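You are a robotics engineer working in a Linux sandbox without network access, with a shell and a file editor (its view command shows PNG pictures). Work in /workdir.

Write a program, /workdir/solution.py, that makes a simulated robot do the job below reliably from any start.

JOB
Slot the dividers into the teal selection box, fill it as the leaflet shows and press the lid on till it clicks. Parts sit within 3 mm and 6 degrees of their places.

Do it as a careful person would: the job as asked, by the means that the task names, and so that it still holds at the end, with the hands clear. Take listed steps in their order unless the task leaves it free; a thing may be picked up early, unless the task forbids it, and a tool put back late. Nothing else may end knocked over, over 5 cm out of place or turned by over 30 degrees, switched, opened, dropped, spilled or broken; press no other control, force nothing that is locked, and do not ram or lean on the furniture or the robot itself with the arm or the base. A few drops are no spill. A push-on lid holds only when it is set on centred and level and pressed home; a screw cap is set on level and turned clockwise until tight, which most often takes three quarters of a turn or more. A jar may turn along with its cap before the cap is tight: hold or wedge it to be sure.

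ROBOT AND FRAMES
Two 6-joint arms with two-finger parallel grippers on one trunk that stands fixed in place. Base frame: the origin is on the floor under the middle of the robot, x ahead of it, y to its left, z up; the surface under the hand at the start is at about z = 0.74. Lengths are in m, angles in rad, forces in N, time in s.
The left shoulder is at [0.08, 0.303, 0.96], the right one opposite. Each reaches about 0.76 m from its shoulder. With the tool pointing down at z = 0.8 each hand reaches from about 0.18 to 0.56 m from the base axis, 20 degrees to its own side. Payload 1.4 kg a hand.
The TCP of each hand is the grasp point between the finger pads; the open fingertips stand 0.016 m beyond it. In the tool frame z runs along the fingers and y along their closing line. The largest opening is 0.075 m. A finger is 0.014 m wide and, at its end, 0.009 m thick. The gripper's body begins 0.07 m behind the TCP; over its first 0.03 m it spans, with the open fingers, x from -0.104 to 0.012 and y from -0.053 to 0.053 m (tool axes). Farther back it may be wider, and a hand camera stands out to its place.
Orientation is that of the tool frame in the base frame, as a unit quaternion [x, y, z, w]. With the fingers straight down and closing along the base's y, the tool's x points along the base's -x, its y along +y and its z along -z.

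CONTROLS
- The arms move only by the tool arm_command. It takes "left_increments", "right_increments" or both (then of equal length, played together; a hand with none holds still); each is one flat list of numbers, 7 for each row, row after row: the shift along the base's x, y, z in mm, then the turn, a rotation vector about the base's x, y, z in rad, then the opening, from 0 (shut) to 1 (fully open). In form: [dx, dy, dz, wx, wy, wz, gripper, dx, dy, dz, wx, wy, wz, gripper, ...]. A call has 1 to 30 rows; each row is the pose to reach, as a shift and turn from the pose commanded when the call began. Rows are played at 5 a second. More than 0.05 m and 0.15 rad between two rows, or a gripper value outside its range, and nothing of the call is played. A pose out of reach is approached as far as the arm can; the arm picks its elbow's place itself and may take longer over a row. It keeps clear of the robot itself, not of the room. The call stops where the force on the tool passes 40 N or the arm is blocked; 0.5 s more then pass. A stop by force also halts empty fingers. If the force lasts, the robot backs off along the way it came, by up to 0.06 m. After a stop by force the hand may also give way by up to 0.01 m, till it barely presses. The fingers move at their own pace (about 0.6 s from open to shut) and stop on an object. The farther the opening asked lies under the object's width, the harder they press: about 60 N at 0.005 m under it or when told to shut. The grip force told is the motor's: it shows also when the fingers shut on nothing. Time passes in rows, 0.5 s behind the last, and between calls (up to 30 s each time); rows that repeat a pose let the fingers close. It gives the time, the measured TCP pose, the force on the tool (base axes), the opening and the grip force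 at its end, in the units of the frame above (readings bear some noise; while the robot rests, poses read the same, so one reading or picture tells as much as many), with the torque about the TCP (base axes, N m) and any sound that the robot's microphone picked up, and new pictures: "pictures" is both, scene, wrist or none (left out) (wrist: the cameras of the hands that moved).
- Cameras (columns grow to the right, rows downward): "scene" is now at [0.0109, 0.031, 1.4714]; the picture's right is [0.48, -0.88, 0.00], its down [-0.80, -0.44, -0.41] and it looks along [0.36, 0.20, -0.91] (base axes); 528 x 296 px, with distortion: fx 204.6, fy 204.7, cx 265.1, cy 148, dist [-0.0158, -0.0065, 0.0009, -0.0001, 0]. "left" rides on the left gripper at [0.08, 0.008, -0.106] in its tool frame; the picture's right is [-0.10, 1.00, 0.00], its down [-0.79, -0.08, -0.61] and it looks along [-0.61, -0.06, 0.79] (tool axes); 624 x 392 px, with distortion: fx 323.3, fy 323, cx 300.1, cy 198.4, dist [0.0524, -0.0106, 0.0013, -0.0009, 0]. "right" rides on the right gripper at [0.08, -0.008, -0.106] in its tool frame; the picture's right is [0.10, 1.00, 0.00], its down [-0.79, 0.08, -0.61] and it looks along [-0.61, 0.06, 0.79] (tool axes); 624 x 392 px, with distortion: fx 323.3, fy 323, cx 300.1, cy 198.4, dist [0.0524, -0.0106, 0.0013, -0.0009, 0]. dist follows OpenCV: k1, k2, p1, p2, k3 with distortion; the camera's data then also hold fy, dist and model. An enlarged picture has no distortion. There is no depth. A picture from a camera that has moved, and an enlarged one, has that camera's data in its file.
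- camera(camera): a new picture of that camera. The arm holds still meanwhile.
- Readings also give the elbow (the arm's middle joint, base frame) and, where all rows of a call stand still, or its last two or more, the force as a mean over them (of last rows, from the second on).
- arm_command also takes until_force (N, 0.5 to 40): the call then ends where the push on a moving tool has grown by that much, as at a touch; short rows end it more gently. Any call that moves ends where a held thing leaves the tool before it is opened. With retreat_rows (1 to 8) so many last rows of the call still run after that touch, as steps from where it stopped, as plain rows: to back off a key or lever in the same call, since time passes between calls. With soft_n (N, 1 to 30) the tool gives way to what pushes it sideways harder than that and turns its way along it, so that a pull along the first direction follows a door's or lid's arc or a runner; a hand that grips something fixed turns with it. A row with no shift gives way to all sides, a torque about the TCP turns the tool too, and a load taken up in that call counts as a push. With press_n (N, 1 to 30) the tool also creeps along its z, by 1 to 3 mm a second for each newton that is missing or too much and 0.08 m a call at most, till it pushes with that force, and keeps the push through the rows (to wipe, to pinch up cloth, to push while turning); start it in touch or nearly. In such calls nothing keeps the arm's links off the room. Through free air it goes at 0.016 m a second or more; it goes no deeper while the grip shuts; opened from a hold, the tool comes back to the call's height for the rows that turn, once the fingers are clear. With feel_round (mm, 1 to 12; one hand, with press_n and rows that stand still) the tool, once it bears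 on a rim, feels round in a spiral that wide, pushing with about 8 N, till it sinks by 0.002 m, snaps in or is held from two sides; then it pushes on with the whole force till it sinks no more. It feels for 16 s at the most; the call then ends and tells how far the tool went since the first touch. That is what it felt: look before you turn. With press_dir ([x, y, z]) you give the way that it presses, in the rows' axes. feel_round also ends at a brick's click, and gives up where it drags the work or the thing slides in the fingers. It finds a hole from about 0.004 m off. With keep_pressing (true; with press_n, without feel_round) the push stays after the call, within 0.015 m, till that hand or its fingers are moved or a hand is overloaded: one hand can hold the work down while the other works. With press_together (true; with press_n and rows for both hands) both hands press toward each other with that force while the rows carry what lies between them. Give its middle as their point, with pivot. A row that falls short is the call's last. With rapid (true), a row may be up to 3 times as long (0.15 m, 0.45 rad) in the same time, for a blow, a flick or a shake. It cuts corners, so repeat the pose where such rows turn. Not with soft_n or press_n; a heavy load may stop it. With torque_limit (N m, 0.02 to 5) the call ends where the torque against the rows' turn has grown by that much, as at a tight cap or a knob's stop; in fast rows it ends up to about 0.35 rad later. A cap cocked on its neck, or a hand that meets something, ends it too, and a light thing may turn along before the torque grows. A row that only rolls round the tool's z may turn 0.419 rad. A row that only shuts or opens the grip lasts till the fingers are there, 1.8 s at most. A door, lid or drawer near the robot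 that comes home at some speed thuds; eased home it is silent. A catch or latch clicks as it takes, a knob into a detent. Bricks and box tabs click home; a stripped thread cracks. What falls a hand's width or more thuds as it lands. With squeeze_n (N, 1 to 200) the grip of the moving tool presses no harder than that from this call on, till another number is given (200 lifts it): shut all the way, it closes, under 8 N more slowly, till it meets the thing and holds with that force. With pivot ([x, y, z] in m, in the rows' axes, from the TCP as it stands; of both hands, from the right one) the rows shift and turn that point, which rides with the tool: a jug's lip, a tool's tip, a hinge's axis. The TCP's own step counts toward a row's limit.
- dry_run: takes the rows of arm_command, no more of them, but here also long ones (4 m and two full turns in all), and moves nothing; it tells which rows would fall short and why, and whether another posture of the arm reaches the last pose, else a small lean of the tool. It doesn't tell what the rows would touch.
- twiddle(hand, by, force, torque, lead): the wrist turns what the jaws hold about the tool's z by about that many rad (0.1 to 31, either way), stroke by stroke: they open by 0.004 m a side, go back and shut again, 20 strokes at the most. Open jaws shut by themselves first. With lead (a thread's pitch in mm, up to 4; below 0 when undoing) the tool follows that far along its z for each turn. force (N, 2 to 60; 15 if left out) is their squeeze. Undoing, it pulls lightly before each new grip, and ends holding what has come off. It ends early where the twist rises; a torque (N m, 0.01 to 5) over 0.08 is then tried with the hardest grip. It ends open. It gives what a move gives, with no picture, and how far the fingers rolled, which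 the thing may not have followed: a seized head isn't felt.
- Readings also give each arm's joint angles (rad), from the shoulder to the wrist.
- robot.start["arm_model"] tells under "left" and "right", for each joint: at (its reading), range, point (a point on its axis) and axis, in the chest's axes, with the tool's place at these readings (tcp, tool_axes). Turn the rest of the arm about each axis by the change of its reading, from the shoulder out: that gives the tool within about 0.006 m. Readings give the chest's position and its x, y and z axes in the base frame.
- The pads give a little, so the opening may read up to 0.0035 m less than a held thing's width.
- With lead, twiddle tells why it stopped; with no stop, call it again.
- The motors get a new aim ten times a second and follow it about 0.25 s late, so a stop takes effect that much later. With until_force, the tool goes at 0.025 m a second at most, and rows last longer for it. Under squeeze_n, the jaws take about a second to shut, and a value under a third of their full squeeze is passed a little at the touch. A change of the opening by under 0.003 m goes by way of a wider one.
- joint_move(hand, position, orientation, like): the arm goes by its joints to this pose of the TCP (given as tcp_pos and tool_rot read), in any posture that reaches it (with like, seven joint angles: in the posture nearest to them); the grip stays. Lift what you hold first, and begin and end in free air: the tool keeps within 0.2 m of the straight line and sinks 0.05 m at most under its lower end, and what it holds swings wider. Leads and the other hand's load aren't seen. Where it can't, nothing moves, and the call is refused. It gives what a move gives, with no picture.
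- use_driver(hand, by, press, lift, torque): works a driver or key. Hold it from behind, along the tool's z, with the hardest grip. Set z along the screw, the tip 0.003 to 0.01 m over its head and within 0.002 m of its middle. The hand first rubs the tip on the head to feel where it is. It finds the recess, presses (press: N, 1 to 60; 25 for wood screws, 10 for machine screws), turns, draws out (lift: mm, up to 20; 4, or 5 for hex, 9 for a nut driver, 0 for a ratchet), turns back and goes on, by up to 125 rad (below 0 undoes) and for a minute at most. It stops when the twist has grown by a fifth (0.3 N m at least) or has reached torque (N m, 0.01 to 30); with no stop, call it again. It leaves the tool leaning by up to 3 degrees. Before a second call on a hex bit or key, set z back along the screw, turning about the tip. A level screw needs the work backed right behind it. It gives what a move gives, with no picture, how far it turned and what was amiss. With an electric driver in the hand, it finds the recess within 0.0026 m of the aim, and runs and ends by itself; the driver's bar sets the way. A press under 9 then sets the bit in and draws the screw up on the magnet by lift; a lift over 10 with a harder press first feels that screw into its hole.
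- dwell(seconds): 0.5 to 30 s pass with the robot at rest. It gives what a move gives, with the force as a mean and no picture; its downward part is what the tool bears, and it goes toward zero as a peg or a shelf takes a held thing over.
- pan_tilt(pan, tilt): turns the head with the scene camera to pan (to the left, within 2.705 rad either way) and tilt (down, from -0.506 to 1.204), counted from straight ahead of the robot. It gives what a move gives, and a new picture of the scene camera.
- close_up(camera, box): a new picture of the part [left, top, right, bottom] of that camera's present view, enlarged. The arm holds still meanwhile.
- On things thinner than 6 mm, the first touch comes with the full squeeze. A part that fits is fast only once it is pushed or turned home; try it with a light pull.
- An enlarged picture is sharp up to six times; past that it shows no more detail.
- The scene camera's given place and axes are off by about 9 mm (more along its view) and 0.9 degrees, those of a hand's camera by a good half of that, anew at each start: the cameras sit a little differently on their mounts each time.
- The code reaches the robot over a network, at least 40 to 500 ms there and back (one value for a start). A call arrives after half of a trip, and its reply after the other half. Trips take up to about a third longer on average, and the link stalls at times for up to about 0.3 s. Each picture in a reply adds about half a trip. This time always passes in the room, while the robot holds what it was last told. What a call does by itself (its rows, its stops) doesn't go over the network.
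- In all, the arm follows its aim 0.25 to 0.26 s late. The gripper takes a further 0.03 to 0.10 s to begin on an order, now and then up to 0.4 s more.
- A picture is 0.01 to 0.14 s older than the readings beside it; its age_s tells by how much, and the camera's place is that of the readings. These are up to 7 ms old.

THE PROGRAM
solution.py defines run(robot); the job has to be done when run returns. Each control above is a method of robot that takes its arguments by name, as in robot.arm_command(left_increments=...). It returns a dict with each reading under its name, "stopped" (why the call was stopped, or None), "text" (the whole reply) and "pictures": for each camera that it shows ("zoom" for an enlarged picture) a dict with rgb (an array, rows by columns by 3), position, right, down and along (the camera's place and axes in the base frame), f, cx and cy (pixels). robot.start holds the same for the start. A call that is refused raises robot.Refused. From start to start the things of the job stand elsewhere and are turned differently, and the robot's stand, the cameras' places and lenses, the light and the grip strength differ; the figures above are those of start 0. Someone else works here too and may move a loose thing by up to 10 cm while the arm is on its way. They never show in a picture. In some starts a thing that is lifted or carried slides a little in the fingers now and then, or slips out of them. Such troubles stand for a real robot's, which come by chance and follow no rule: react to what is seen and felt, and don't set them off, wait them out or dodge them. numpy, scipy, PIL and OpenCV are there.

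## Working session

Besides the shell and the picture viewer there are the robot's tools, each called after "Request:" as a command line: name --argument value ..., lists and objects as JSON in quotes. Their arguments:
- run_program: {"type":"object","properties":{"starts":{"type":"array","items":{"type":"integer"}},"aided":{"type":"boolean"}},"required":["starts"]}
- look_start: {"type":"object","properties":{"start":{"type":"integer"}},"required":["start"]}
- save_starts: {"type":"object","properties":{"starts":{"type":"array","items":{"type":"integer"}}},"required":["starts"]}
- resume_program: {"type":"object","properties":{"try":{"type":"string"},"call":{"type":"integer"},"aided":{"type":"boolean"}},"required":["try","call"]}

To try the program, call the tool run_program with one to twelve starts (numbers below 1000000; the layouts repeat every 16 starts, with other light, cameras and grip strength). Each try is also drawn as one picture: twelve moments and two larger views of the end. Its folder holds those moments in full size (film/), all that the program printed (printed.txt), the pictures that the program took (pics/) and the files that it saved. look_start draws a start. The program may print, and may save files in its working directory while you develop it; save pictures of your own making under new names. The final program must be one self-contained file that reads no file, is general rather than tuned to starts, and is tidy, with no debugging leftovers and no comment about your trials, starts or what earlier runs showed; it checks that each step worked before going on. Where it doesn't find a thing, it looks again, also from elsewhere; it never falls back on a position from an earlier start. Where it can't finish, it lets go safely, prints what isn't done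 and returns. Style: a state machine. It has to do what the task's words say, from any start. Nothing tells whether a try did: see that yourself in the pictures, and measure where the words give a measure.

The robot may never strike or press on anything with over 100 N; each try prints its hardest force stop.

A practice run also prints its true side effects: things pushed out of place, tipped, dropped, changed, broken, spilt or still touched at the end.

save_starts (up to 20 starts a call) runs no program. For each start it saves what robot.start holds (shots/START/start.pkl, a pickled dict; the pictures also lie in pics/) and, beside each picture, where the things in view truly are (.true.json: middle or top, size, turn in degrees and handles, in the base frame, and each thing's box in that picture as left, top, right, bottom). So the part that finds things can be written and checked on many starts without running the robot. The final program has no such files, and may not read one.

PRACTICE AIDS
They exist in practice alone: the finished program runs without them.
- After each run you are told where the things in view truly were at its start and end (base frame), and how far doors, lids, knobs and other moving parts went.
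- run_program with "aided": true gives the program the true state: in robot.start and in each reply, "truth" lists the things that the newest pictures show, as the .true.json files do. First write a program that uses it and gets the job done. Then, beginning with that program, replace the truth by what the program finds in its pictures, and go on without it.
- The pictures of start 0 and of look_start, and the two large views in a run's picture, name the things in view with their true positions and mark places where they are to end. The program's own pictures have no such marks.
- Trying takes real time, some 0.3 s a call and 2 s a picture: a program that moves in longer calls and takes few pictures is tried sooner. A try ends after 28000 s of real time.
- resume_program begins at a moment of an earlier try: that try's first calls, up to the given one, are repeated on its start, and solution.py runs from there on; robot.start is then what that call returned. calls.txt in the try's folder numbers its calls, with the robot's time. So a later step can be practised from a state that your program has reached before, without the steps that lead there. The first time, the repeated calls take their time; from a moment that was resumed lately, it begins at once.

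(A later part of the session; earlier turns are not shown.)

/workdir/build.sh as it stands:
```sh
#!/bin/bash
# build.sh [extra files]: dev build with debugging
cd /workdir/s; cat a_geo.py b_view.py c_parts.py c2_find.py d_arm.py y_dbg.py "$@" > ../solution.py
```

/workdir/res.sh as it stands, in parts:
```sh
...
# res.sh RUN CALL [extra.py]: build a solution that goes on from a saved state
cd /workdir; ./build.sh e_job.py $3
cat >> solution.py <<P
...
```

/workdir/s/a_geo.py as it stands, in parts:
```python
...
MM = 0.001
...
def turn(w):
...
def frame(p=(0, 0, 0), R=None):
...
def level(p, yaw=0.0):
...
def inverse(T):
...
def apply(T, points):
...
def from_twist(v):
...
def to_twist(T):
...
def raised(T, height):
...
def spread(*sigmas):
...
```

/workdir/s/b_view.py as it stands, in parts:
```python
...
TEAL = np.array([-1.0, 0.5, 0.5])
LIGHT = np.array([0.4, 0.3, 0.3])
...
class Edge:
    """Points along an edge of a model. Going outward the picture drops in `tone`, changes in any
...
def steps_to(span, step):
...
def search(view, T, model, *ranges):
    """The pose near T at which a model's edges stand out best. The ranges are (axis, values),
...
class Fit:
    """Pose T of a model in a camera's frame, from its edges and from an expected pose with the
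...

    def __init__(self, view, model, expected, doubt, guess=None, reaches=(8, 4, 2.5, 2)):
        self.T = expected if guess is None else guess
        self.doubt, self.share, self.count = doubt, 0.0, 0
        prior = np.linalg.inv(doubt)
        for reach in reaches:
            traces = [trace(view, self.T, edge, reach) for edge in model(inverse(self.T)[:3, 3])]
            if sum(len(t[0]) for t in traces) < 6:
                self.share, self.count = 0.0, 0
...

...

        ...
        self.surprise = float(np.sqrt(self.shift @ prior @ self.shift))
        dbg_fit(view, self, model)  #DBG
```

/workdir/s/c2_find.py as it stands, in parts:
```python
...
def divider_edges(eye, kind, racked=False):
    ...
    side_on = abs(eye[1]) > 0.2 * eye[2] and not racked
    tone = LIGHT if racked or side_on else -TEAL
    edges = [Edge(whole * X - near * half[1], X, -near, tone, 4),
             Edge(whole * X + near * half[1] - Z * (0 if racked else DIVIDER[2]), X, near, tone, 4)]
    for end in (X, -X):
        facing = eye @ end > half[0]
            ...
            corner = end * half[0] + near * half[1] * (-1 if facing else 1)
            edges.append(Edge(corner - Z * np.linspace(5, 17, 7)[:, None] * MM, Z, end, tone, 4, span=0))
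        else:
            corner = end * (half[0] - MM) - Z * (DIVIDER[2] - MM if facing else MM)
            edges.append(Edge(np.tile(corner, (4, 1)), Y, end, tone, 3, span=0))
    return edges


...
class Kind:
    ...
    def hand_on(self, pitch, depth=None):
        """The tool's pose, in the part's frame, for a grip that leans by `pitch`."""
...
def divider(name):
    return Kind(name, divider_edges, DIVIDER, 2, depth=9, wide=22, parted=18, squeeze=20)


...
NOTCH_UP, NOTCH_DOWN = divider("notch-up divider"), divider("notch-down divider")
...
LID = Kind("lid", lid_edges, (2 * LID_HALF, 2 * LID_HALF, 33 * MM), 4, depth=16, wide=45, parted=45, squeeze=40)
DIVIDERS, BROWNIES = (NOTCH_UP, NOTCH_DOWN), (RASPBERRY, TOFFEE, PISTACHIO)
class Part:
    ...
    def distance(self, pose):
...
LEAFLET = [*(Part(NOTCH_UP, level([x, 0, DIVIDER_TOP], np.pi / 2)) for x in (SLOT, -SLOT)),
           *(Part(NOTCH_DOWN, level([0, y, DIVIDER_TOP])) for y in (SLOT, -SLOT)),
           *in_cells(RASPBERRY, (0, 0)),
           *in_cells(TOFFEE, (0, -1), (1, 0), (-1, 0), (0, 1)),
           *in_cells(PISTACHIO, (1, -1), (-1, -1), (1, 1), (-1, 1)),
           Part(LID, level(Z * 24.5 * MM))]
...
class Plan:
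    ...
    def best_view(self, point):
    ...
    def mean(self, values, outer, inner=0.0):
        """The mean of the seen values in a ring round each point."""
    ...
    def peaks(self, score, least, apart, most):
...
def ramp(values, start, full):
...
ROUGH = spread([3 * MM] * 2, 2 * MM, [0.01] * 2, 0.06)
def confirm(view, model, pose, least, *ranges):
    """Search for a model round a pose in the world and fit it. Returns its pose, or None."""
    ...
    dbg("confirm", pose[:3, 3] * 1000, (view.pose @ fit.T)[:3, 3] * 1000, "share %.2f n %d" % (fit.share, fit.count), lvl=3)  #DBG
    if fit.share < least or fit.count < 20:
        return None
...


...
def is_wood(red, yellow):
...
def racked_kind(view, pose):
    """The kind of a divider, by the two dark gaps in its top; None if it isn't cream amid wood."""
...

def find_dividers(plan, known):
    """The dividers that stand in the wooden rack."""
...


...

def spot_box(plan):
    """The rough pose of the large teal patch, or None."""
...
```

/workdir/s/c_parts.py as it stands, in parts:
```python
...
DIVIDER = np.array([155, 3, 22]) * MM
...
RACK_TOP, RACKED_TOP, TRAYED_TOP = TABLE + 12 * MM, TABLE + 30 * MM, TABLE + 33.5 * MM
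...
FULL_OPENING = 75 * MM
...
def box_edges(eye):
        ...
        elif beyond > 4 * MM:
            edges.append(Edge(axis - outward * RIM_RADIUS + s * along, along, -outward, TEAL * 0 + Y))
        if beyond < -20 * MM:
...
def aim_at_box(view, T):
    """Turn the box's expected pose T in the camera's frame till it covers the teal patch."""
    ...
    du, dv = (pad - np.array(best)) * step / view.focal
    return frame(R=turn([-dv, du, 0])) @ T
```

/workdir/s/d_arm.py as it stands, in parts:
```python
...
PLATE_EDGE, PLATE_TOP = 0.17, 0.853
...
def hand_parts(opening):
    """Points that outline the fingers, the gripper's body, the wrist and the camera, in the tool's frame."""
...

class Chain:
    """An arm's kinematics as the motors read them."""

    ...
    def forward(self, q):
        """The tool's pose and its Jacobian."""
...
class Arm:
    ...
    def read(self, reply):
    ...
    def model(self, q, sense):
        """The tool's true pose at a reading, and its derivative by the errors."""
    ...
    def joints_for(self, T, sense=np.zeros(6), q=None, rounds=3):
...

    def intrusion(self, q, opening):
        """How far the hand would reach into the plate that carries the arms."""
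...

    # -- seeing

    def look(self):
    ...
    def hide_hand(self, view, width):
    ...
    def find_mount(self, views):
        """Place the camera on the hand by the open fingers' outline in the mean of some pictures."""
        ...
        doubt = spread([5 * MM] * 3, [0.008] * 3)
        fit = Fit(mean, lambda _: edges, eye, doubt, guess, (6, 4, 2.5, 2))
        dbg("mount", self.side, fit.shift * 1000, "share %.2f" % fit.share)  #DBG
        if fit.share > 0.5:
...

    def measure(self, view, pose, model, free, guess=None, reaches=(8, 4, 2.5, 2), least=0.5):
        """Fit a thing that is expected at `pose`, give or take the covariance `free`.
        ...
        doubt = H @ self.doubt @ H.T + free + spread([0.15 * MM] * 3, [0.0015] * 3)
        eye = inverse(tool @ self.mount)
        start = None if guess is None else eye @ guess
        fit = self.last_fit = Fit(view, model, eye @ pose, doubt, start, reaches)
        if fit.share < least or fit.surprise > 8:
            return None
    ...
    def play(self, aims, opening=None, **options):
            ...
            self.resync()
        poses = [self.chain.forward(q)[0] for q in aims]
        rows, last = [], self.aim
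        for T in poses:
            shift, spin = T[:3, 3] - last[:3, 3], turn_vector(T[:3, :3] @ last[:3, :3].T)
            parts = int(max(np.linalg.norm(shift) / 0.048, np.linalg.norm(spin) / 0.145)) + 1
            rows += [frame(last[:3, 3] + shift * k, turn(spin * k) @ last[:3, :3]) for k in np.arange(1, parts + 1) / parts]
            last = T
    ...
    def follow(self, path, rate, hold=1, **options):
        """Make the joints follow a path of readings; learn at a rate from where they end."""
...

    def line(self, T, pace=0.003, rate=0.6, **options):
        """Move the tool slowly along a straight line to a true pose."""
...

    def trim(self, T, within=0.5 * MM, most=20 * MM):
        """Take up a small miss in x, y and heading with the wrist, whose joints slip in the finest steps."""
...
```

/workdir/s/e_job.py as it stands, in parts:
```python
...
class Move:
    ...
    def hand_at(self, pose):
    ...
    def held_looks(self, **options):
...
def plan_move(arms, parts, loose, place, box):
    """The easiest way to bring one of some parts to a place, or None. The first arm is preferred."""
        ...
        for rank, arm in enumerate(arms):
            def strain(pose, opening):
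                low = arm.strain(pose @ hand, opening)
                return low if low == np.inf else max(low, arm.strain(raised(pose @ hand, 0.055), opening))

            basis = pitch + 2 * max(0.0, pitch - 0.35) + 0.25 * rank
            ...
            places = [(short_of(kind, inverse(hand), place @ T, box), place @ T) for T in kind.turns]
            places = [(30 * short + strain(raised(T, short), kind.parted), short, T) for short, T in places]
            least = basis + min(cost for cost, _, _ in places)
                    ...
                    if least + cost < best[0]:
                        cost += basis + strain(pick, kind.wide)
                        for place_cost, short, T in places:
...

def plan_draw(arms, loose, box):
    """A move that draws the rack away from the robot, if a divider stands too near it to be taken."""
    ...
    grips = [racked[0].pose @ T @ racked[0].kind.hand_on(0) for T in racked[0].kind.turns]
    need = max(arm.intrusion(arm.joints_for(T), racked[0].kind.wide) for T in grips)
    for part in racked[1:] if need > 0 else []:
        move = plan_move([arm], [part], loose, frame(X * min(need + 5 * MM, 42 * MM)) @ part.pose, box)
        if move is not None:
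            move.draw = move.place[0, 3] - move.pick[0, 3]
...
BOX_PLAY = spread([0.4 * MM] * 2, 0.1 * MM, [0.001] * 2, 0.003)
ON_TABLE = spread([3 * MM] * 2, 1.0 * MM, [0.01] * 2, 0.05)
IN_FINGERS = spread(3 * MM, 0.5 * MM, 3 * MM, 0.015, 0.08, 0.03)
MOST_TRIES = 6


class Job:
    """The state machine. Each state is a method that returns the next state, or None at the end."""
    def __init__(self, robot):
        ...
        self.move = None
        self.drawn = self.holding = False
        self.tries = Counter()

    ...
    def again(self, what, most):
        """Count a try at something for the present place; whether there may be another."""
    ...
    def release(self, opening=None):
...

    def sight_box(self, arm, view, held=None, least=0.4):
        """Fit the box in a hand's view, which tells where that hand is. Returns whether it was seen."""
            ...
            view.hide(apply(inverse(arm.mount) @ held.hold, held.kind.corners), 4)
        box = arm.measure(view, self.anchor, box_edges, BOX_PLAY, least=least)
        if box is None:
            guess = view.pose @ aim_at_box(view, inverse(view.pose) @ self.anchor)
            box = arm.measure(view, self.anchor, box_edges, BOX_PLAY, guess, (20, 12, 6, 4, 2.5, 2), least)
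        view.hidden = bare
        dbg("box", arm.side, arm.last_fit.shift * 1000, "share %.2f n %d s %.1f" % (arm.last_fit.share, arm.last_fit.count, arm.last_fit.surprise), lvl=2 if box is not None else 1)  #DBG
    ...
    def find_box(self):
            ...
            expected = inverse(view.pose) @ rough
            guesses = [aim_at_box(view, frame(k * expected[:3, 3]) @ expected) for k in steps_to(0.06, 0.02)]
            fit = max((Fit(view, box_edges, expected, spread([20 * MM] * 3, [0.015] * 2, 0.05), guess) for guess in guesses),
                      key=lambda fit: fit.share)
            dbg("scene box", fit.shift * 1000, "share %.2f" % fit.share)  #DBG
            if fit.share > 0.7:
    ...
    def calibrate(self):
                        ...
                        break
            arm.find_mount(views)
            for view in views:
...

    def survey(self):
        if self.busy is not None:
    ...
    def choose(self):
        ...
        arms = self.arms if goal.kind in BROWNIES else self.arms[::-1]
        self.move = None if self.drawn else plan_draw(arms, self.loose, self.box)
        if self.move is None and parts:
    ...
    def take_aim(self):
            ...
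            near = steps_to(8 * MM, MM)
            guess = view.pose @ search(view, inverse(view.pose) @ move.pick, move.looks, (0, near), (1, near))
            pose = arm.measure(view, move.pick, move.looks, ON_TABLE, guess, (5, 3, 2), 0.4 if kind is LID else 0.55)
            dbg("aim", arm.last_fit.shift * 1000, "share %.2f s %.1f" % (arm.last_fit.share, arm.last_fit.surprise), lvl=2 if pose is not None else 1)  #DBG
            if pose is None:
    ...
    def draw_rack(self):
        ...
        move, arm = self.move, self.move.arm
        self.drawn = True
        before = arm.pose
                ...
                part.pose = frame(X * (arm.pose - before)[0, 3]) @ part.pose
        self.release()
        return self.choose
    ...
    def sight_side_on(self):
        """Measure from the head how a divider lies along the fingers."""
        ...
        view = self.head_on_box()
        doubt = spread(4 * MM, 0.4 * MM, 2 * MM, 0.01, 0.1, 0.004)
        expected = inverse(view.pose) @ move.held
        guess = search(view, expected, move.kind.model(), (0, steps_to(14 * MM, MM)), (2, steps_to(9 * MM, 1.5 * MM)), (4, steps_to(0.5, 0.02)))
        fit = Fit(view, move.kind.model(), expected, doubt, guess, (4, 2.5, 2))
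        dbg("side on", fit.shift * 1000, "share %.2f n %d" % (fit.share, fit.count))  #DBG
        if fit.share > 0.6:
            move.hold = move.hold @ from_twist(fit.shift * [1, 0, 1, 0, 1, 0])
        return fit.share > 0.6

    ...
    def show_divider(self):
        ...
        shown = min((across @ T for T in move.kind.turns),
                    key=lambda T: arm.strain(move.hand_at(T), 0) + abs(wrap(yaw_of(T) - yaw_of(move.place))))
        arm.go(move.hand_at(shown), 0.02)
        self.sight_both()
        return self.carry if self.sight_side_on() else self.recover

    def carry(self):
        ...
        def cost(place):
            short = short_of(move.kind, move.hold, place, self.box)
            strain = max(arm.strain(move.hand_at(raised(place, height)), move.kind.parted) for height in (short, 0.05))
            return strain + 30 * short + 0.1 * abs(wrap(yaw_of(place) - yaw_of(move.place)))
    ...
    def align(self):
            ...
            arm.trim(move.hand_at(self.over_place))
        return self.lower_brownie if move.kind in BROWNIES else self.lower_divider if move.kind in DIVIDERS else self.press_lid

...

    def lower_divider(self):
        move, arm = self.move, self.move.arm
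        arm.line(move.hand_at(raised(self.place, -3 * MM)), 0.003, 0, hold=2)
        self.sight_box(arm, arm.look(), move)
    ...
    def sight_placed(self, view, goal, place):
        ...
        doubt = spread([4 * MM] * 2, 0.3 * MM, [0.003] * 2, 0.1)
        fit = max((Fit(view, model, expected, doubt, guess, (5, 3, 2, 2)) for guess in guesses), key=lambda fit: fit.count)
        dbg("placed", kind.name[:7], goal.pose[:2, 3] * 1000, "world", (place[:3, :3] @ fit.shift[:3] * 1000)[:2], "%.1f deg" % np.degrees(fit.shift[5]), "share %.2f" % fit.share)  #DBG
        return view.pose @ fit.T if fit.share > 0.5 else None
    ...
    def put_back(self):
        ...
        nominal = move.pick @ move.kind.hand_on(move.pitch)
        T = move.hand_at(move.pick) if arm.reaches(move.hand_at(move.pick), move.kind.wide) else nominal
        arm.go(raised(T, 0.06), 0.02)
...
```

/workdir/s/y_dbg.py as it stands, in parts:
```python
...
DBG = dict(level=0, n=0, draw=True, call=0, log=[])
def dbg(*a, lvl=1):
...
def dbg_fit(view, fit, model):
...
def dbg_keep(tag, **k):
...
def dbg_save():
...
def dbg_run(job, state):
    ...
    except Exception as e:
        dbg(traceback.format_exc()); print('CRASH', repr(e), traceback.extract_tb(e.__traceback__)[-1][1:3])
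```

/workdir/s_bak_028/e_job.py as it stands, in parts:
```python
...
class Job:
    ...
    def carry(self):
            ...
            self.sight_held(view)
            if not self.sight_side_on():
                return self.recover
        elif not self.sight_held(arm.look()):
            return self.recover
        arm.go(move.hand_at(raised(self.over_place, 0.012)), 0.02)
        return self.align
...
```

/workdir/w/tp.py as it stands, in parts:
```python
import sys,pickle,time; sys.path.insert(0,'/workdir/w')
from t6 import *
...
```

```bash
cd /workdir; cp -r s s_bak_030; python3 - <<'E'
import re
def sub(f, pairs):
    s=open(f).read()
    for a,b in pairs:
        assert s.count(a)==1,(f,a,s.count(a))
        s=s.replace(a,b)
    open(f,'w').write(s)
open('w/ed.py','w').write('''def sub(f, pairs):
    f='/workdir/s/'+f; s=open(f).read()
    for a,b in pairs:
        assert s.count(a)==1,(f,a,s.count(a))
        s=s.replace(a,b)
    open(f,'w').write(s)
def between(f, a, b, new):
    f='/workdir/s/'+f; s=open(f).read()
    assert s.count(a)==1,(f,a,s.count(a))
    i=s.index(a); j=s.index(b,i+len(a)) if b else len(s)
    open(f,'w').write(s[:i]+new+s[j:])
''')
E
python3 - <<'E'
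import sys; sys.path.insert(0,'/workdir/w')
from ed import *
sub('b_view.py',[('''        dbg_fit(view, self, model)  #DBG
''','''

def best_fit(view, model, expected, doubt, guesses, reaches):
    """The fit, from one of several first guesses, that the most edge points agree with."""
    fit = max((Fit(view, model, expected, doubt, guess, reaches) for guess in guesses), key=lambda fit: fit.count)
    dbg_fit(view, fit, model)  #DBG
    return fit
''')])
sub('c_parts.py',[('''    return frame(R=turn([-dv, du, 0])) @ T
''','''    return frame(R=turn([-dv, du, 0])) @ T


def box_guesses(view, T, span):
    """Poses near T that cover the teal patch, from nearer to farther by a part `span` of the distance."""
    return [aim_at_box(view, frame(k * T[:3, 3]) @ T) for k in steps_to(span, span / 3)]
'''),('TEAL * 0 + Y','Y')])
sub('d_arm.py',[
('''class Chain:
''','''BULK = np.clip(np.concatenate(hand_parts(60 * MM)), [-1, -58 * MM, -1], [1, 58 * MM, 1])


def clearance(T):
    """How far a hand at a pose keeps from the plate that carries the arms."""
    points = apply(T, BULK)
    return np.min(points[points[:, 2] < PLATE_TOP, 0], initial=1.0) - PLATE_EDGE


class Chain:
'''),
('''        poses = [self.chain.forward(q)[0] for q in aims]
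        rows, last = [], self.aim
        for T in poses:
''','''        rows, last = [], self.aim
        for q in aims:
            T = self.chain.forward(q)[0]
            T[0, 3] -= min(clearance(T), 0.0)
'''),
('''    def measure(self, view, pose, model, free, guess=None, reaches=(8, 4, 2.5, 2), least=0.5):''',
 '''    def measure(self, view, pose, model, free, least, guesses=(None,), reaches=(8, 4, 2.5, 2)):'''),
('''        eye = inverse(tool @ self.mount)
        start = None if guess is None else eye @ guess
        fit = self.last_fit = Fit(view, model, eye @ pose, doubt, start, reaches)
''','''        fit = best_fit(view, model, inverse(tool @ self.mount) @ pose, doubt, guesses, reaches)
        self.last_fit = fit  #DBG
'''),
('''        fit = Fit(mean, lambda _: edges, eye, doubt, guess, (6, 4, 2.5, 2))
''','''        fit = best_fit(mean, lambda _: edges, eye, doubt, [guess], (6, 4, 2.5, 2))
'''),
])
between('d_arm.py','    def intrusion(','    # -- seeing','''    def room(self, T):
        """How much nearer to the robot than a true pose the hand could be."""
        return clearance(self.chain.forward(self.joints_for(T, rounds=1))[0]) - 4 * MM

    def strain(self, T):
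        """A cost for a pose, which grows as the elbow stretches and is infinite out of reach."""
        q = self.joints_for(T, rounds=1)
        slack = np.min([q - self.chain.limits[:, 0], self.chain.limits[:, 1] - q])
        miss = np.abs(to_twist(inverse(T) @ self.model(q, np.zeros(6))[0])).max()
        if miss > 0.015 or slack < 0.06 or q[2] < 0.7 or clearance(self.chain.forward(q)[0]) < 4 * MM:
            return np.inf
        return 1.2 * max(0.0, 1.15 - q[2]) + 3 * max(0.0, 0.9 - q[2])

    def reaches(self, T):
        return self.strain(T) < np.inf

''')
between('d_arm.py','    def line(','    def trim(','''    def line(self, T, pace=0.003, rate=0.6, via=(), **options):
        """Move the tool slowly along straight lines, by way of some true poses to another."""
        start, path, q, sense = self.pose, [], self.q, self.sense
        for end in (*via, T):
            gap = to_twist(inverse(start) @ end)
            count = int(max(np.linalg.norm(gap[:3]), 0.1 * np.linalg.norm(gap[3:])) / pace) + 2
            change = self.joints_for(end, sense, q) - q
            sense = np.where(np.abs(change) > 0.004, np.sign(change), sense)
            for part in np.arange(1, count + 1) / count:
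                q = self.joints_for(start @ from_twist(gap * part), sense, q, rounds=2)
                path.append(q)
            start = end
        return self.follow(path, rate, **options)

''')
sub('e_job.py',[
('''            def strain(pose, opening):
                low = arm.strain(pose @ hand, opening)
                return low if low == np.inf else max(low, arm.strain(raised(pose @ hand, 0.055), opening))
''','''            def strain(pose):
                low = arm.strain(pose @ hand)
                return low if low == np.inf else max(low, arm.strain(raised(pose @ hand, 0.055)))
'''),
('strain(raised(T, short), kind.parted)','strain(raised(T, short))'),
('strain(pick, kind.wide)','strain(pick)'),
('arm.strain(move.hand_at(T), 0)','arm.strain(move.hand_at(T))'),
('arm.strain(move.hand_at(raised(place, height)), move.kind.parted)','arm.strain(move.hand_at(raised(place, height)))'),
('arm.reaches(move.hand_at(move.pick), move.kind.wide)','arm.reaches(move.hand_at(move.pick))'),
('def plan_draw(arms, loose, box):','def plan_draw(arms, loose, box, most):'),
('''    need = max(arm.intrusion(arm.joints_for(T), racked[0].kind.wide) for T in grips)
    for part in racked[1:] if need > 0 else []:
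        move = plan_move([arm], [part], loose, frame(X * min(need + 5 * MM, 42 * MM)) @ part.pose, box)
''','''    need = -min(arm.room(T) for T in grips)
    for part in racked[1:] if need > 0 and most > 2 * MM else []:
        move = plan_move([arm], [part], loose, frame(X * min(need + 6 * MM, most)) @ part.pose, box)
'''),
('self.drawn = self.holding = False','self.holding = False\n        self.drawn = 0.0'),
('None if self.drawn else plan_draw(arms, self.loose, self.box)','plan_draw(arms, self.loose, self.box, MOST_DRAW - self.drawn)'),
('MOST_TRIES = 6\n','MOST_TRIES = 6\nMOST_DRAW = 44 * MM\n'),
('''        box = arm.measure(view, self.anchor, box_edges, BOX_PLAY, least=least)
        if box is None:
            guess = view.pose @ aim_at_box(view, inverse(view.pose) @ self.anchor)
            box = arm.measure(view, self.anchor, box_edges, BOX_PLAY, guess, (20, 12, 6, 4, 2.5, 2), least)
''','''        box = arm.measure(view, self.anchor, box_edges, BOX_PLAY, least)
        if box is None:
            guesses = box_guesses(view, inverse(view.pose) @ self.anchor, 0.06)
            box = arm.measure(view, self.anchor, box_edges, BOX_PLAY, least, guesses, FAR_REACHES)
'''),
('held=None, least=0.4','held=None, least=0.5'),
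('IN_FINGERS = spread','FAR_REACHES = (20, 12, 6, 4, 2.5, 2)\nIN_FINGERS = spread'),
('''            guesses = [aim_at_box(view, frame(k * expected[:3, 3]) @ expected) for k in steps_to(0.06, 0.02)]
            fit = max((Fit(view, box_edges, expected, spread([20 * MM] * 3, [0.015] * 2, 0.05), guess) for guess in guesses),
                      key=lambda fit: fit.share)
''','''            doubt = spread([20 * MM] * 3, [0.015] * 2, 0.05)
            fit = best_fit(view, box_edges, expected, doubt, box_guesses(view, expected, 0.06), (8, 4, 2.5, 2))
'''),
('''            guess = view.pose @ search(view, inverse(view.pose) @ move.pick, move.looks, (0, near), (1, near))
            pose = arm.measure(view, move.pick, move.looks, ON_TABLE, guess, (5, 3, 2), 0.4 if kind is LID else 0.55)
''','''            guess = search(view, inverse(view.pose) @ move.pick, move.looks, (0, near), (1, near))
            pose = arm.measure(view, move.pick, move.looks, ON_TABLE, 0.55, [guess], (5, 3, 2))
'''),
('''        fit = max((Fit(view, model, expected, doubt, guess, (5, 3, 2, 2)) for guess in guesses), key=lambda fit: fit.count)
''','''        fit = best_fit(view, model, expected, doubt, guesses, (5, 3, 2, 2))
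'''),
])
between('e_job.py','''            arm.find_mount(views)''','''    def survey(''','''            if not (arm.find_mount(views) and self.learn_errors(arm, views) >= 3):
                return self.calibrate if self.again("calibrate", 1) else self.give_up
        return self.survey

    def learn_errors(self, arm, views):
        """Fit the box in a hand's views, in two rounds. Returns in how many of them it was seen."""
        seen = []
        for view in views * 2:
            if view not in seen:
                arm.hide_hand(view, FULL_OPENING)
                expected = inverse(arm.model(*view.reading)[0] @ arm.mount) @ self.anchor
                guesses = [expected, *box_guesses(view, expected, 0.06 if seen else 0.15)]
                if arm.measure(view, self.anchor, box_edges, BOX_PLAY / 10, 0.72, guesses, FAR_REACHES) is not None:
                    seen.append(view)
                dbg("cal", arm.side, arm.last_fit.shift * 1000, "share %.2f s %.1f" % (arm.last_fit.share, arm.last_fit.surprise), lvl=2 if view in seen else 1)  #DBG
        return len(seen)

''')
between('e_job.py','''        self.drawn = True''','''        self.release()''','''        before, extra = arm.pose, 0.0
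        for _ in range(4):
            arm.line(frame(X * (move.draw + extra)) @ before, 0.003, 0)
            drawn = (arm.pose - before)[0, 3]
            dbg("drawn", move.draw * 1000, (arm.pose - before)[:3, 3] * 1000, arm.force)  #DBG
            if drawn > move.draw - 2 * MM:
                break
            extra = min(extra + 0.8 * (move.draw - drawn), 15 * MM)
        self.drawn += max(drawn, 2 * MM)
        for part in self.loose:
            if part.kind in DIVIDERS:
                part.pose = frame(X * drawn) @ part.pose
''')
between('e_job.py','''    def lower_divider(''','''        arm.line(move.hand_at(raised(self.place, -3 * MM))''','''    def dip_divider(self):
        """Dip one end inside the rim and lean it on the wall there, so that the other end clears the rim too."""
        move, arm = self.move, self.move.arm

        def hand(end, slide, tilt):
            corner = frame([end * DIVIDER[0] / 2, 0, -DIVIDER[2]])
            pose = raised(self.over_place, -15.5 * MM) @ frame(X * end * slide)
            return move.hand_at(pose @ corner @ frame(R=turn(Y * end * tilt)) @ inverse(corner))

        end = min((-1, 1), key=lambda end: arm.strain(hand(end, 0, 0.09)))
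        steps = [raised(hand(end, -5 * MM, 0.09), 10 * MM), hand(end, -5 * MM, 0.09), hand(end, 5 * MM, 0.09)]
        arm.line(hand(end, 5 * MM, 0), 0.0025, 0, via=steps)
        self.sight_box(arm, arm.look(), move)
        twist, _ = self.miss(self.place)
        dbg("dipped", end, twist * 1000, arm.force)  #DBG
        move.hold = move.hold @ frame(-X * twist[0])
        arm.trim(move.hand_at(self.place), 0.8 * MM)
        return self.lower_divider

    def lower_divider(self):
        move, arm = self.move, self.move.arm
''')
sub('e_job.py',[('self.lower_divider if move.kind in DIVIDERS','self.dip_divider if move.kind in DIVIDERS')])
sub('c2_find.py',[('depth=9, wide=22, parted=18, squeeze=20','depth=9, wide=22, parted=18, squeeze=40')])
E
grep -n "Fit(" s/*.py | grep -v "^s/x" | cut -c1-150; ls runs/030_start41 | grep "fit09[0-9]\|fit10[0-9]" | tr '\n' ' '; awk '$1>=90 && $1<=111' runs/030_start41/dbg.txt | grep -v "confirm\|notch \[\|follow\|trim\|^[0-9]* -- " | tr -s ' ' | cut -c1-125
```

```text
s/b_view.py:176:    fit = max((Fit(view, model, expected, doubt, guess, reaches) for guess in guesses), key=lambda fit: fit.count)
s/c2_find.py:187:    fit = Fit(view, model, guess, ROUGH, reaches=(4, 2.5, 2))
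s/e_job.py:204:        fit = Fit(view, box_edges, inverse(view.pose) @ self.box, spread([0.7 * MM] * 3, [0.003] * 3), reaches=(4, 2.5, 2))
s/e_job.py:355:        fit = Fit(view, move.looks, inverse(view.pose) @ move.pick, spread([0.8 * MM] * 2, 0.6 * MM, [0.004] * 2, 0.01), reaches=(6, 3,
s/e_job.py:406:        fits = [Fit(view, move.held_looks(), start, IN_FINGERS, reaches=(5, 3, 2, 2)) for start in (T, guess)]
s/e_job.py:421:        fit = Fit(view, move.held_looks(**options), expected, spread([0.15 * MM] * 3, [0.004] * 3), reaches=(2,))
s/e_job.py:437:            fit = Fit(view, move.held_looks(), inverse(arm.mount) @ move.hold, doubt)
s/e_job.py:450:        fit = Fit(view, move.kind.model(), expected, doubt, guess, (4, 2.5, 2))
fit091_123.jpg fit095_124.jpg fit099_125.jpg fit099_126.jpg fit100_127.jpg fit100_128.jpg fit103_129.jpg fit103_130.jpg fit106_131.jpg fit106_132.jpg fit108_133.jpg fit108_134.jpg 91 aim [ 0.1 -0.7 -0.3 0.4 0. -0.7] share 0.82 s 0.3
91 miss [ 1.8 0.8 -0.9 -4.2 1.7 2.9]
95 last look [-0. 0.3 -0.1 -0. -0.1 2.6] share 0.76
96 grasp off [-0.5 0. 0.2 0. -5.3 0. ] width 1.8 20.0
99 held [-0. 0.1 0. 1.4 0. -0.2] share 0.74 n 17 w 1.8
99 box right [ 0.1 -0.9 0.1 -1.4 1.6 -0.9] share 0.90 n 126 s 0.8
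100 head box [-0.1 0.5 0. 0.1 -0.7 0.3] share 0.85
100 side on [-0.5 0.1 -2.1 -2.8 10.1 -0.1] share 0.73 n 49
103 held [-0. 0.1 0. -3.8 0.1 -2.2] share 0.54 n 13 w 1.8
103 box right [-1.5 1.8 -0.1 1. 0.8 4.2] share 0.90 n 115 s 1.5
103 align [ 0.7 -1.5 0.3 -5.9 -0.9 -0.3]
106 held [-0. 0.1 0. -4.3 0. 0.3] share 0.67 n 16 w 1.8
106 box right [ 0.6 -0.3 0.5 0.1 -0.3 -2. ] share 0.88 n 114 s 1.3
106 align [-0.5 1.1 0.7 8. 10.5 5. ]
108 held [-0. 0. 0. -2.8 0. -0.4] share 0.67 n 16 w 1.8
108 box right [ 0.9 -0.8 0.1 -1. -1.8 -3.5] share 0.88 n 114 s 1.8
108 align [-0.5 0.8 0.6 1.5 9. -1.2]
110 box right [-0.1 0.3 -1.3 -0.4 2.2 -1.1] share 0.91 n 96 s 1.8
110 lowered [ 1.7 1.8 16.9 5.2 -8.7 7.9] [ 0. 1.4 11.5]
110 RECOVER 1.8 [388.9 17.4 798.1]
```

```bash
cd /workdir; R=runs/030_start41; python3 w/mont.py w/a.png 3 0.42 $R/fit091_123.jpg $R/fit095_124.jpg $R/fit100_128.jpg
```

```text
(no output)
```

View /workdir/w/a.png

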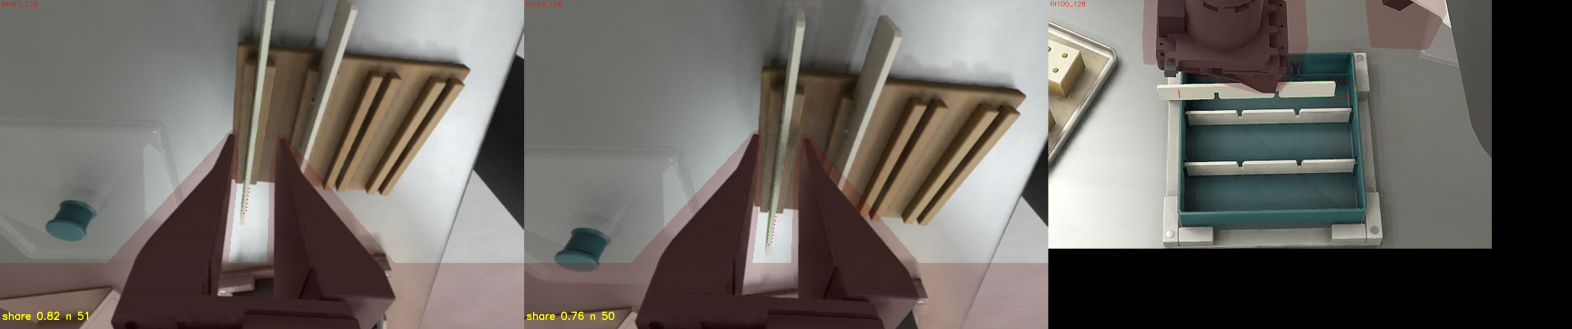

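```bash
cd /workdir; python3 - <<'E'
import sys,re; sys.path.insert(0,'/workdir/w')
from ed import *
sub('b_view.py',[('def best_fit(view, model, expected, doubt, guesses, reaches):','def best_fit(view, model, expected, doubt, guesses=(None,), reaches=(8, 4, 2.5, 2)):'),
('def __init__(self, view, model, expected, doubt, guess=None, reaches=(8, 4, 2.5, 2)):','def __init__(self, view, model, expected, doubt, guess, reaches):')])
sub('c2_find.py',[('fit = Fit(view, model, guess, ROUGH','fit = best_fit(view, model, guess, ROUGH'),('fit.count < 20','fit.count < 15'),
('''    tone = LIGHT if racked or side_on else -TEAL
    edges = [Edge(whole * X - near * half[1], X, -near, tone, 4),
             Edge(whole * X + near * half[1] - Z * (0 if racked else DIVIDER[2]), X, near, tone, 4)]
''','''    inner = np.abs(whole[:, 0]) < (40 * MM if racked else 1)
    edges = []
    for part, tone in ((whole[inner], LIGHT if racked or side_on else -TEAL), (whole[~inner], None)):
        edges += [Edge(part * X - near * half[1], X, -near, tone, 4),
                  Edge(part * X + near * half[1] - Z * (0 if racked else DIVIDER[2]), X, near, tone, 4)]
'''),
('* MM, Z, end, tone, 4, span=0','* MM, Z, end, least=4, span=0'),
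('Y, end, tone, 3, span=0','Y, end, least=3, span=0'),
])
between('c2_find.py','def find_dividers(','def spot_box(','''def rack_slots(plan):
    """Poses from which to search for dividers, all across each patch of wood of the rack's size."""
    wood = np.uint8(is_wood(plan.red, plan.yellow))
    wood = cv2.morphologyEx(wood, cv2.MORPH_OPEN, np.ones((2, 2)))
    wood = cv2.morphologyEx(wood, cv2.MORPH_CLOSE, cv2.getStructuringElement(cv2.MORPH_ELLIPSE, (15, 15)))
    for outline in cv2.findContours(wood, cv2.RETR_EXTERNAL, cv2.CHAIN_APPROX_NONE)[0]:
        (column, row), sides, angle = cv2.minAreaRect(outline)
        if 55 * MM < min(sides) * plan.STEP and max(sides) * plan.STEP < 165 * MM:
            middle = plan.points[int(row), int(column)]
            eye = plan.best_view(middle).pose[:3, 3]
            middle = eye + (middle - eye) * (eye[2] - RACK_TOP) / (eye[2] - middle[2])
            for yaw in (-np.radians(angle), np.pi / 2 - np.radians(angle)):
                for across in steps_to(66 * MM, 22 * MM):
                    yield level([*middle[:2], RACKED_TOP], yaw) @ frame(Y * across)


def find_dividers(plan, known):
    """The dividers that stand in the wooden rack."""
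    found = []
    for start in [*(part.pose for part in known if part.kind in DIVIDERS), *rack_slots(plan)]:
        if found and abs(found[0].pose[:3, 0] @ start[:3, 0]) < 0.7:
            continue
        view = plan.best_view(start[:3, 3])
        pose = confirm(view, NOTCH_UP.model(racked=True), start, 0.6, (0, steps_to(12 * MM, 2 * MM)),
                       (1, steps_to(12 * MM, MM)), (5, steps_to(0.12, 0.02)))
        if pose is not None and all(abs((inverse(other.pose) @ pose)[1, 3]) > 20 * MM for other in found):
            kind = racked_kind(view, pose)
            if kind is not None:
                found.append(Part(kind, pose))
    return found


def find_lid(plan, known):
    teal = ramp(plan.red, -0.12, -0.25)
    score = plan.mean(teal, 14 * MM) - 2 * plan.mean(teal, 50 * MM, 35 * MM)
    near, fine = steps_to(10 * MM, 1.5 * MM), steps_to(3 * MM, MM)
    for point in plan.peaks(score, 0.5, 30 * MM, 3):
        view = plan.best_view(point)
        knob = confirm(view, knob_edges, level(point), 0.5, (0, near), (1, near))
        if knob is not None:
            dbg_keep("lid", picture=view.picture, pose=view.pose, hidden=view.hidden, knob=knob)  #DBG
            pose = confirm(view, lid_edges, level(knob[:3, 3]), 0.3, (0, fine), (1, fine), (5, np.arange(0, np.pi / 2, 0.012)))
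            if pose is not None:
                yield Part(LID, pose)


''')
s=open('s/e_job.py').read()
s=s.replace('fit = Fit(view, move.kind.model(), expected, doubt, guess, (4, 2.5, 2))','fit = best_fit(view, move.kind.model(), expected, doubt, [guess], (4, 2.5, 2))')
s=s.replace('[Fit(view, move.held_looks(), start, IN_FINGERS, reaches=','[best_fit(view, move.held_looks(), start, IN_FINGERS, reaches=')
s=re.sub(r'= Fit\(','= best_fit(',s)
s=s.replace('(0, steps_to(14 * MM, MM)), (2, steps_to(9 * MM, 1.5 * MM))','(0, steps_to(30 * MM, 1.5 * MM)), (2, steps_to(9 * MM, 1.5 * MM))')
s=s.replace('doubt = spread(4 * MM, 0.4 * MM, 2 * MM, 0.01, 0.1, 0.004)','doubt = spread(10 * MM, 0.4 * MM, 2 * MM, 0.01, 0.1, 0.004)')
s=s.replace('''        if fit.share > 0.6:
            move.hold = move.hold @ from_twist(fit.shift * [1, 0, 1, 0, 1, 0])
        return fit.share > 0.6''','''        seen = fit.share > 0.6 and fit.doubt[0, 0] < MM ** 2
        if seen:
            move.hold = move.hold @ from_twist(fit.shift * [1, 0, 1, 0, 1, 0])
        return seen''')
s=s.replace('''        return self.carry if self.sight_side_on() else self.recover
''','''        if not self.sight_side_on():
            return self.recover
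        off = to_twist(move.kind.hand_on(move.pitch) @ move.hold)
        return self.carry if abs(off[0]) < 9 * MM and abs(off[4]) < 0.15 else self.put_back
''')
open('s/e_job.py','w').write(s)
s=open('s/y_dbg.py').read()
s=s.replace("traceback.extract_tb(e.__traceback__)[-1][1:3])","traceback.extract_tb(e.__traceback__)[-1][1:3])\n    dbg_save()\n")
open('s/y_dbg.py','w').write(s)
E
cat > s/x12.py <<'E'

# dividers with a deliberate lengthwise error, then the lid on the otherwise empty box
_side = Job.sight_side_on
def _biased(self):
    ok = _side(self)
    b = [3.5, -3.5, 3.5, -3.5][len(self.placed)] * MM * (1 if self.box[1, 3] > 0 else -1)
    self.move.hold = self.move.hold @ frame(X * b)
    return ok
Job.sight_side_on = _biased
del LEAFLET[4:-1]
E
./build.sh e_job.py x12.py; python3 w/lint.py
```

```text
undefined set()
attrs {'plan.STEP', 'kind.dots', 'arm.__dict__', 'kind.dot_radius', 'self.STEP', 'self.__dict__', 'kind.layers'}
unused {'truth', 'dbg_resume', '_'}
```

Request:
run_program --starts '[40,41,42,43,46,47,48]'

```text
start 40: the program ran to its end; ended at 693 s after 327 calls; force stops 0; side effects: none; picture: runs/032_start40/film.png
truly, at the start (base frame, m): cream divider middle [0.209, -0.256, 0.759], turned -89.0 degrees; cream divider middle [0.242, -0.255, 0.759], turned -89.0 degrees; cream divider middle [0.275, -0.255, 0.759], turned -89.0 degrees; cream divider middle [0.308, -0.254, 0.759], turned -89.0 degrees; raspberry brownie middle [0.325, 0.152, 0.759], turned -92.0 degrees; toffee brownie middle [0.349, 0.277, 0.759], turned 94.0 degrees; toffee brownie middle [0.413, 0.287, 0.759], turned -94.0 degrees; toffee brownie middle [0.504, 0.29, 0.759], turned 147.0 degrees; toffee brownie middle [0.483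, 0.21, 0.759], turned -92.0 degrees; pistachio blondie middle [0.308, 0.219, 0.759], turned 3.0 degrees; pistachio blondie middle [0.407, 0.216, 0.759], turned -94.0 degrees; pistachio blondie middle [0.409, 0.131, 0.759], turned 13.0 degrees; pistachio blondie middle [0.477, 0.139, 0.759], turned -92.0 degrees; clear lid middle [0.461, -0.258, 0.756], turned -86.0 degrees; pink tip cover middle [0.246, 0.51, 0.761], turned -90.0 degrees; orange tip cover middle [0.309, 0.51, 0.761], turned -90.0 degrees
truly, at the end (base frame, m): 
Not done: lid

start 41: the program ran to its end; ended at 454 s after 207 calls; force stops 0; side effects: none; picture: runs/032_start41/film.png
truly, at the start (base frame, m): 
truly, at the end (base frame, m): cream divider middle [0.274, -0.271, 0.741], turned -114.0 degrees; cream divider middle [0.416, -0.015, 0.761], turned -90.0 degrees; cream divider middle [0.359, -0.3, 0.759], turned -114.0 degrees; cream divider middle [0.389, -0.313, 0.759], turned -114.0 degrees; raspberry brownie middle [0.339, 0.259, 0.759], turned -114.0 degrees; toffee brownie middle [0.404, 0.386, 0.759], turned -121.0 degrees; toffee brownie middle [0.472, 0.351, 0.759], turned -116.0 degrees; toffee brownie middle [0.525, 0.319, 0.759], turned -133.0 degrees; toffee brownie middle [0.507, 0.253, 0.759], turned -114.0 degrees; pistachio blondie middle [0.372, 0.322, 0.759], turned -121.0 degrees; pistachio blondie middle [0.439, 0.288, 0.759], turned -116.0 degrees; pistachio blondie middle [0.415, 0.215, 0.759], turned 149.0 degrees; pistachio blondie middle [0.475, 0.19, 0.759], turned -114.0 degrees; clear lid middle [0.545, -0.271, 0.756], turned -107.0 degrees; divider rack middle [0.343, -0.294, 0.748], turned -114.0 degrees; teal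 selection box middle [0.389, -0.015, 0.765], turned -90.0 degrees
Not done: notch-up divider, notch-down divider, notch-down divider, lid

start 42: the program ran to its end; ended at 540 s after 248 calls; force stops 0; side effects: none; picture: runs/032_start42/film.png
truly, at the start (base frame, m): cream divider middle [0.29, -0.237, 0.759], turned -94.0 degrees; cream divider middle [0.323, -0.239, 0.759], turned -94.0 degrees; cream divider middle [0.356, -0.241, 0.759], turned -94.0 degrees; cream divider middle [0.389, -0.244, 0.759], turned -94.0 degrees; raspberry brownie middle [0.391, 0.245, 0.759], turned -73.0 degrees; toffee brownie middle [0.322, 0.392, 0.759], turned -74.0 degrees; toffee brownie middle [0.394, 0.418, 0.759], turned -69.0 degrees; toffee brownie middle [0.483, 0.446, 0.759], turned 51.0 degrees; toffee brownie middle [0.497, 0.372, 0.759], turned -58.0 degrees; pistachio blondie middle [0.346, 0.325, 0.759], turned -74.0 degrees; pistachio blondie middle [0.418, 0.351, 0.759], turned -69.0 degrees; pistachio blondie middle [0.442, 0.284, 0.759], turned -72.0 degrees; pistachio blondie middle [0.513, 0.309, 0.759], turned -67.0 degrees; clear lid middle [0.515, -0.195, 0.756], turned -89.0 degrees; brownie tray middle [0.418, 0.351, 0.745], turned -70.0 degrees; teal selection box middle [0.39, 0.035, 0.765], turned -90.0 degrees
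truly, at the end (base frame, m): cream divider middle [0.365, 0.034, 0.761], turned -90.0 degrees; cream divider middle [0.417, 0.034, 0.761], turned -90.0 degrees; cream divider middle [0.378, -0.236, 0.754], turned -94.0 degrees; cream divider middle [0.395, -0.244, 0.759], turned -94.0 degrees; raspberry brownie middle [0.391, 0.245, 0.759], turned -73.0 degrees; toffee brownie middle [0.322, 0.392, 0.759], turned -74.0 degrees; toffee brownie middle [0.394, 0.418, 0.759], turned -69.0 degrees; toffee brownie middle [0.483, 0.446, 0.759], turned 51.0 degrees; toffee brownie middle [0.497, 0.372, 0.759], turned -58.0 degrees; pistachio blondie middle [0.346, 0.325, 0.759], turned -74.0 degrees; pistachio blondie middle [0.418, 0.351, 0.759], turned -69.0 degrees; pistachio blondie middle [0.442, 0.284, 0.759], turned -72.0 degrees; pistachio blondie middle [0.513, 0.309, 0.759], turned -67.0 degrees; clear lid middle [0.515, -0.195, 0.756], turned -89.0 degrees; divider rack middle [0.346, -0.24, 0.748], turned -94.0 degrees; teal selection box middle [0.391, 0.034, 0.765], turned -90.0 degrees
Not done: notch-down divider, notch-down divider, lid

start 43: the program ran to its end; ended at 366 s after 170 calls; force stops 0; side effects: none; picture: runs/032_start43/film.png
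truly, at the start (base frame, m): cream divider middle [0.293, -0.303, 0.759], turned -77.0 degrees; cream divider middle [0.325, -0.296, 0.759], turned -77.0 degrees; cream divider middle [0.358, -0.288, 0.759], turned -77.0 degrees; cream divider middle [0.39, -0.281, 0.759], turned -77.0 degrees; raspberry brownie middle [0.39, 0.164, 0.759], turned -85.0 degrees; toffee brownie middle [0.386, 0.306, 0.759], turned -92.0 degrees; toffee brownie middle [0.449, 0.298, 0.759], turned -20.0 degrees; toffee brownie middle [0.537, 0.324, 0.759], turned -151.0 degrees; toffee brownie middle [0.522, 0.237, 0.759], turned 169.0 degrees; pistachio blondie middle [0.388, 0.235, 0.759], turned -92.0 degrees; pistachio blondie middle [0.464, 0.237, 0.759], turned -87.0 degrees; pistachio blondie middle [0.475, 0.159, 0.759], turned -92.0 degrees; pistachio blondie middle [0.542, 0.169, 0.759], turned -85.0 degrees; clear lid middle [0.518, -0.321, 0.756], turned -89.0 degrees; pink tip cover middle [0.346, 0.46, 0.761], turned -90.0 degrees; white screw ring middle [0.346, 0.52, 0.753], turned -90.0 degrees
truly, at the end (base frame, m): cream divider middle [0.274, -0.313, 0.741], turned -77.0 degrees; cream divider middle [0.416, -0.065, 0.761], turned -90.0 degrees; cream divider middle [0.362, -0.287, 0.759], turned -77.0 degrees; cream divider middle [0.395, -0.28, 0.759], turned -77.0 degrees; raspberry brownie middle [0.39, 0.164, 0.759], turned -85.0 degrees; toffee brownie middle [0.386, 0.306, 0.759], turned -92.0 degrees; toffee brownie middle [0.449, 0.298, 0.759], turned -20.0 degrees; toffee brownie middle [0.537, 0.324, 0.759], turned -151.0 degrees; toffee brownie middle [0.522, 0.237, 0.759], turned 169.0 degrees; pistachio blondie middle [0.388, 0.235, 0.759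], turned -92.0 degrees; pistachio blondie middle [0.464, 0.237, 0.759], turned -87.0 degrees; pistachio blondie middle [0.475, 0.159, 0.759], turned -92.0 degrees; pistachio blondie middle [0.542, 0.169, 0.759], turned -85.0 degrees; clear lid middle [0.518, -0.321, 0.756], turned -89.0 degrees; divider rack middle [0.346, -0.291, 0.748], turned -77.0 degrees; teal selection box middle [0.39, -0.065, 0.765], turned -90.0 degrees
Not done: notch-up divider, notch-down divider, notch-down divider, lid

start 46: the program ran to its end; ended at 601 s after 259 calls; force stops 0; side effects: none; picture: runs/032_start46/film.png
truly, at the start (base frame, m): 
truly, at the end (base frame, m): cream divider middle [0.363, -0.116, 0.761], turned -90.0 degrees; cream divider middle [0.415, -0.115, 0.761], turned -90.0 degrees; cream divider middle [0.389, -0.089, 0.761], turned -180.0 degrees; cream divider middle [0.362, -0.38, 0.754], turned -96.0 degrees; raspberry brownie middle [0.342, 0.114, 0.759], turned -84.0 degrees; toffee brownie middle [0.316, 0.252, 0.759], turned 165.0 degrees; toffee brownie middle [0.41, 0.26, 0.759], turned -86.0 degrees; toffee brownie middle [0.512, 0.26, 0.759], turned -176.0 degrees; toffee brownie middle [0.503, 0.2, 0.759], turned -151.0 degrees; pistachio blondie middle [0.338, 0.185, 0.759], turned -91.0 degrees; pistachio blondie middle [0.414, 0.189, 0.759], turned -86.0 degrees; pistachio blondie middle [0.418, 0.118, 0.759], turned -89.0 degrees; pistachio blondie middle [0.494, 0.122, 0.759], turned -84.0 degrees; clear lid middle [0.506, -0.352, 0.756], turned 86.0 degrees; divider rack middle [0.332, -0.374, 0.748], turned -96.0 degrees; teal selection box middle [0.389, -0.116, 0.765], turned -90.0 degrees
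Not done: notch-down divider, lid

start 47: the program ran to its end; ended at 490 s after 201 calls; force stops 0; side effects: none; picture: runs/032_start47/film.png
truly, at the start (base frame, m): 
truly, at the end (base frame, m): cream divider middle [0.416, 0.085, 0.761], turned -90.0 degrees; cream divider middle [0.363, 0.084, 0.761], turned -90.0 degrees; cream divider middle [0.334, -0.135, 0.759], turned -92.0 degrees; cream divider middle [0.408, -0.149, 0.741], turned -89.0 degrees; raspberry brownie middle [0.43, 0.294, 0.759], turned -67.0 degrees; toffee brownie middle [0.381, 0.427, 0.759], turned -74.0 degrees; toffee brownie middle [0.452, 0.454, 0.759], turned -69.0 degrees; toffee brownie middle [0.542, 0.489, 0.759], turned 37.0 degrees; toffee brownie middle [0.548, 0.414, 0.759], turned -67.0 degrees; pistachio blondie middle [0.406, 0.361, 0.759], turned -74.0 degrees; pistachio blondie middle [0.477, 0.387, 0.759], turned -69.0 degrees; pistachio blondie middle [0.502, 0.321, 0.759], turned -72.0 degrees; pistachio blondie middle [0.573, 0.347, 0.759], turned -67.0 degrees; clear lid middle [0.526, -0.116, 0.756], turned 166.0 degrees; divider rack middle [0.318, -0.135, 0.748], turned -92.0 degrees; teal selection box middle [0.389, 0.084, 0.765], turned -90.0 degrees
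Not done: notch-down divider, notch-down divider, lid

start 48: the program ran to its end; ended at 103 s after 50 calls; force stops 0; side effects: none; picture: runs/032_start48/film.png
truly, at the start (base frame, m): 
truly, at the end (base frame, m): 
Not done: notch-up divider, notch-up divider, notch-down divider, notch-down divider, lid
```

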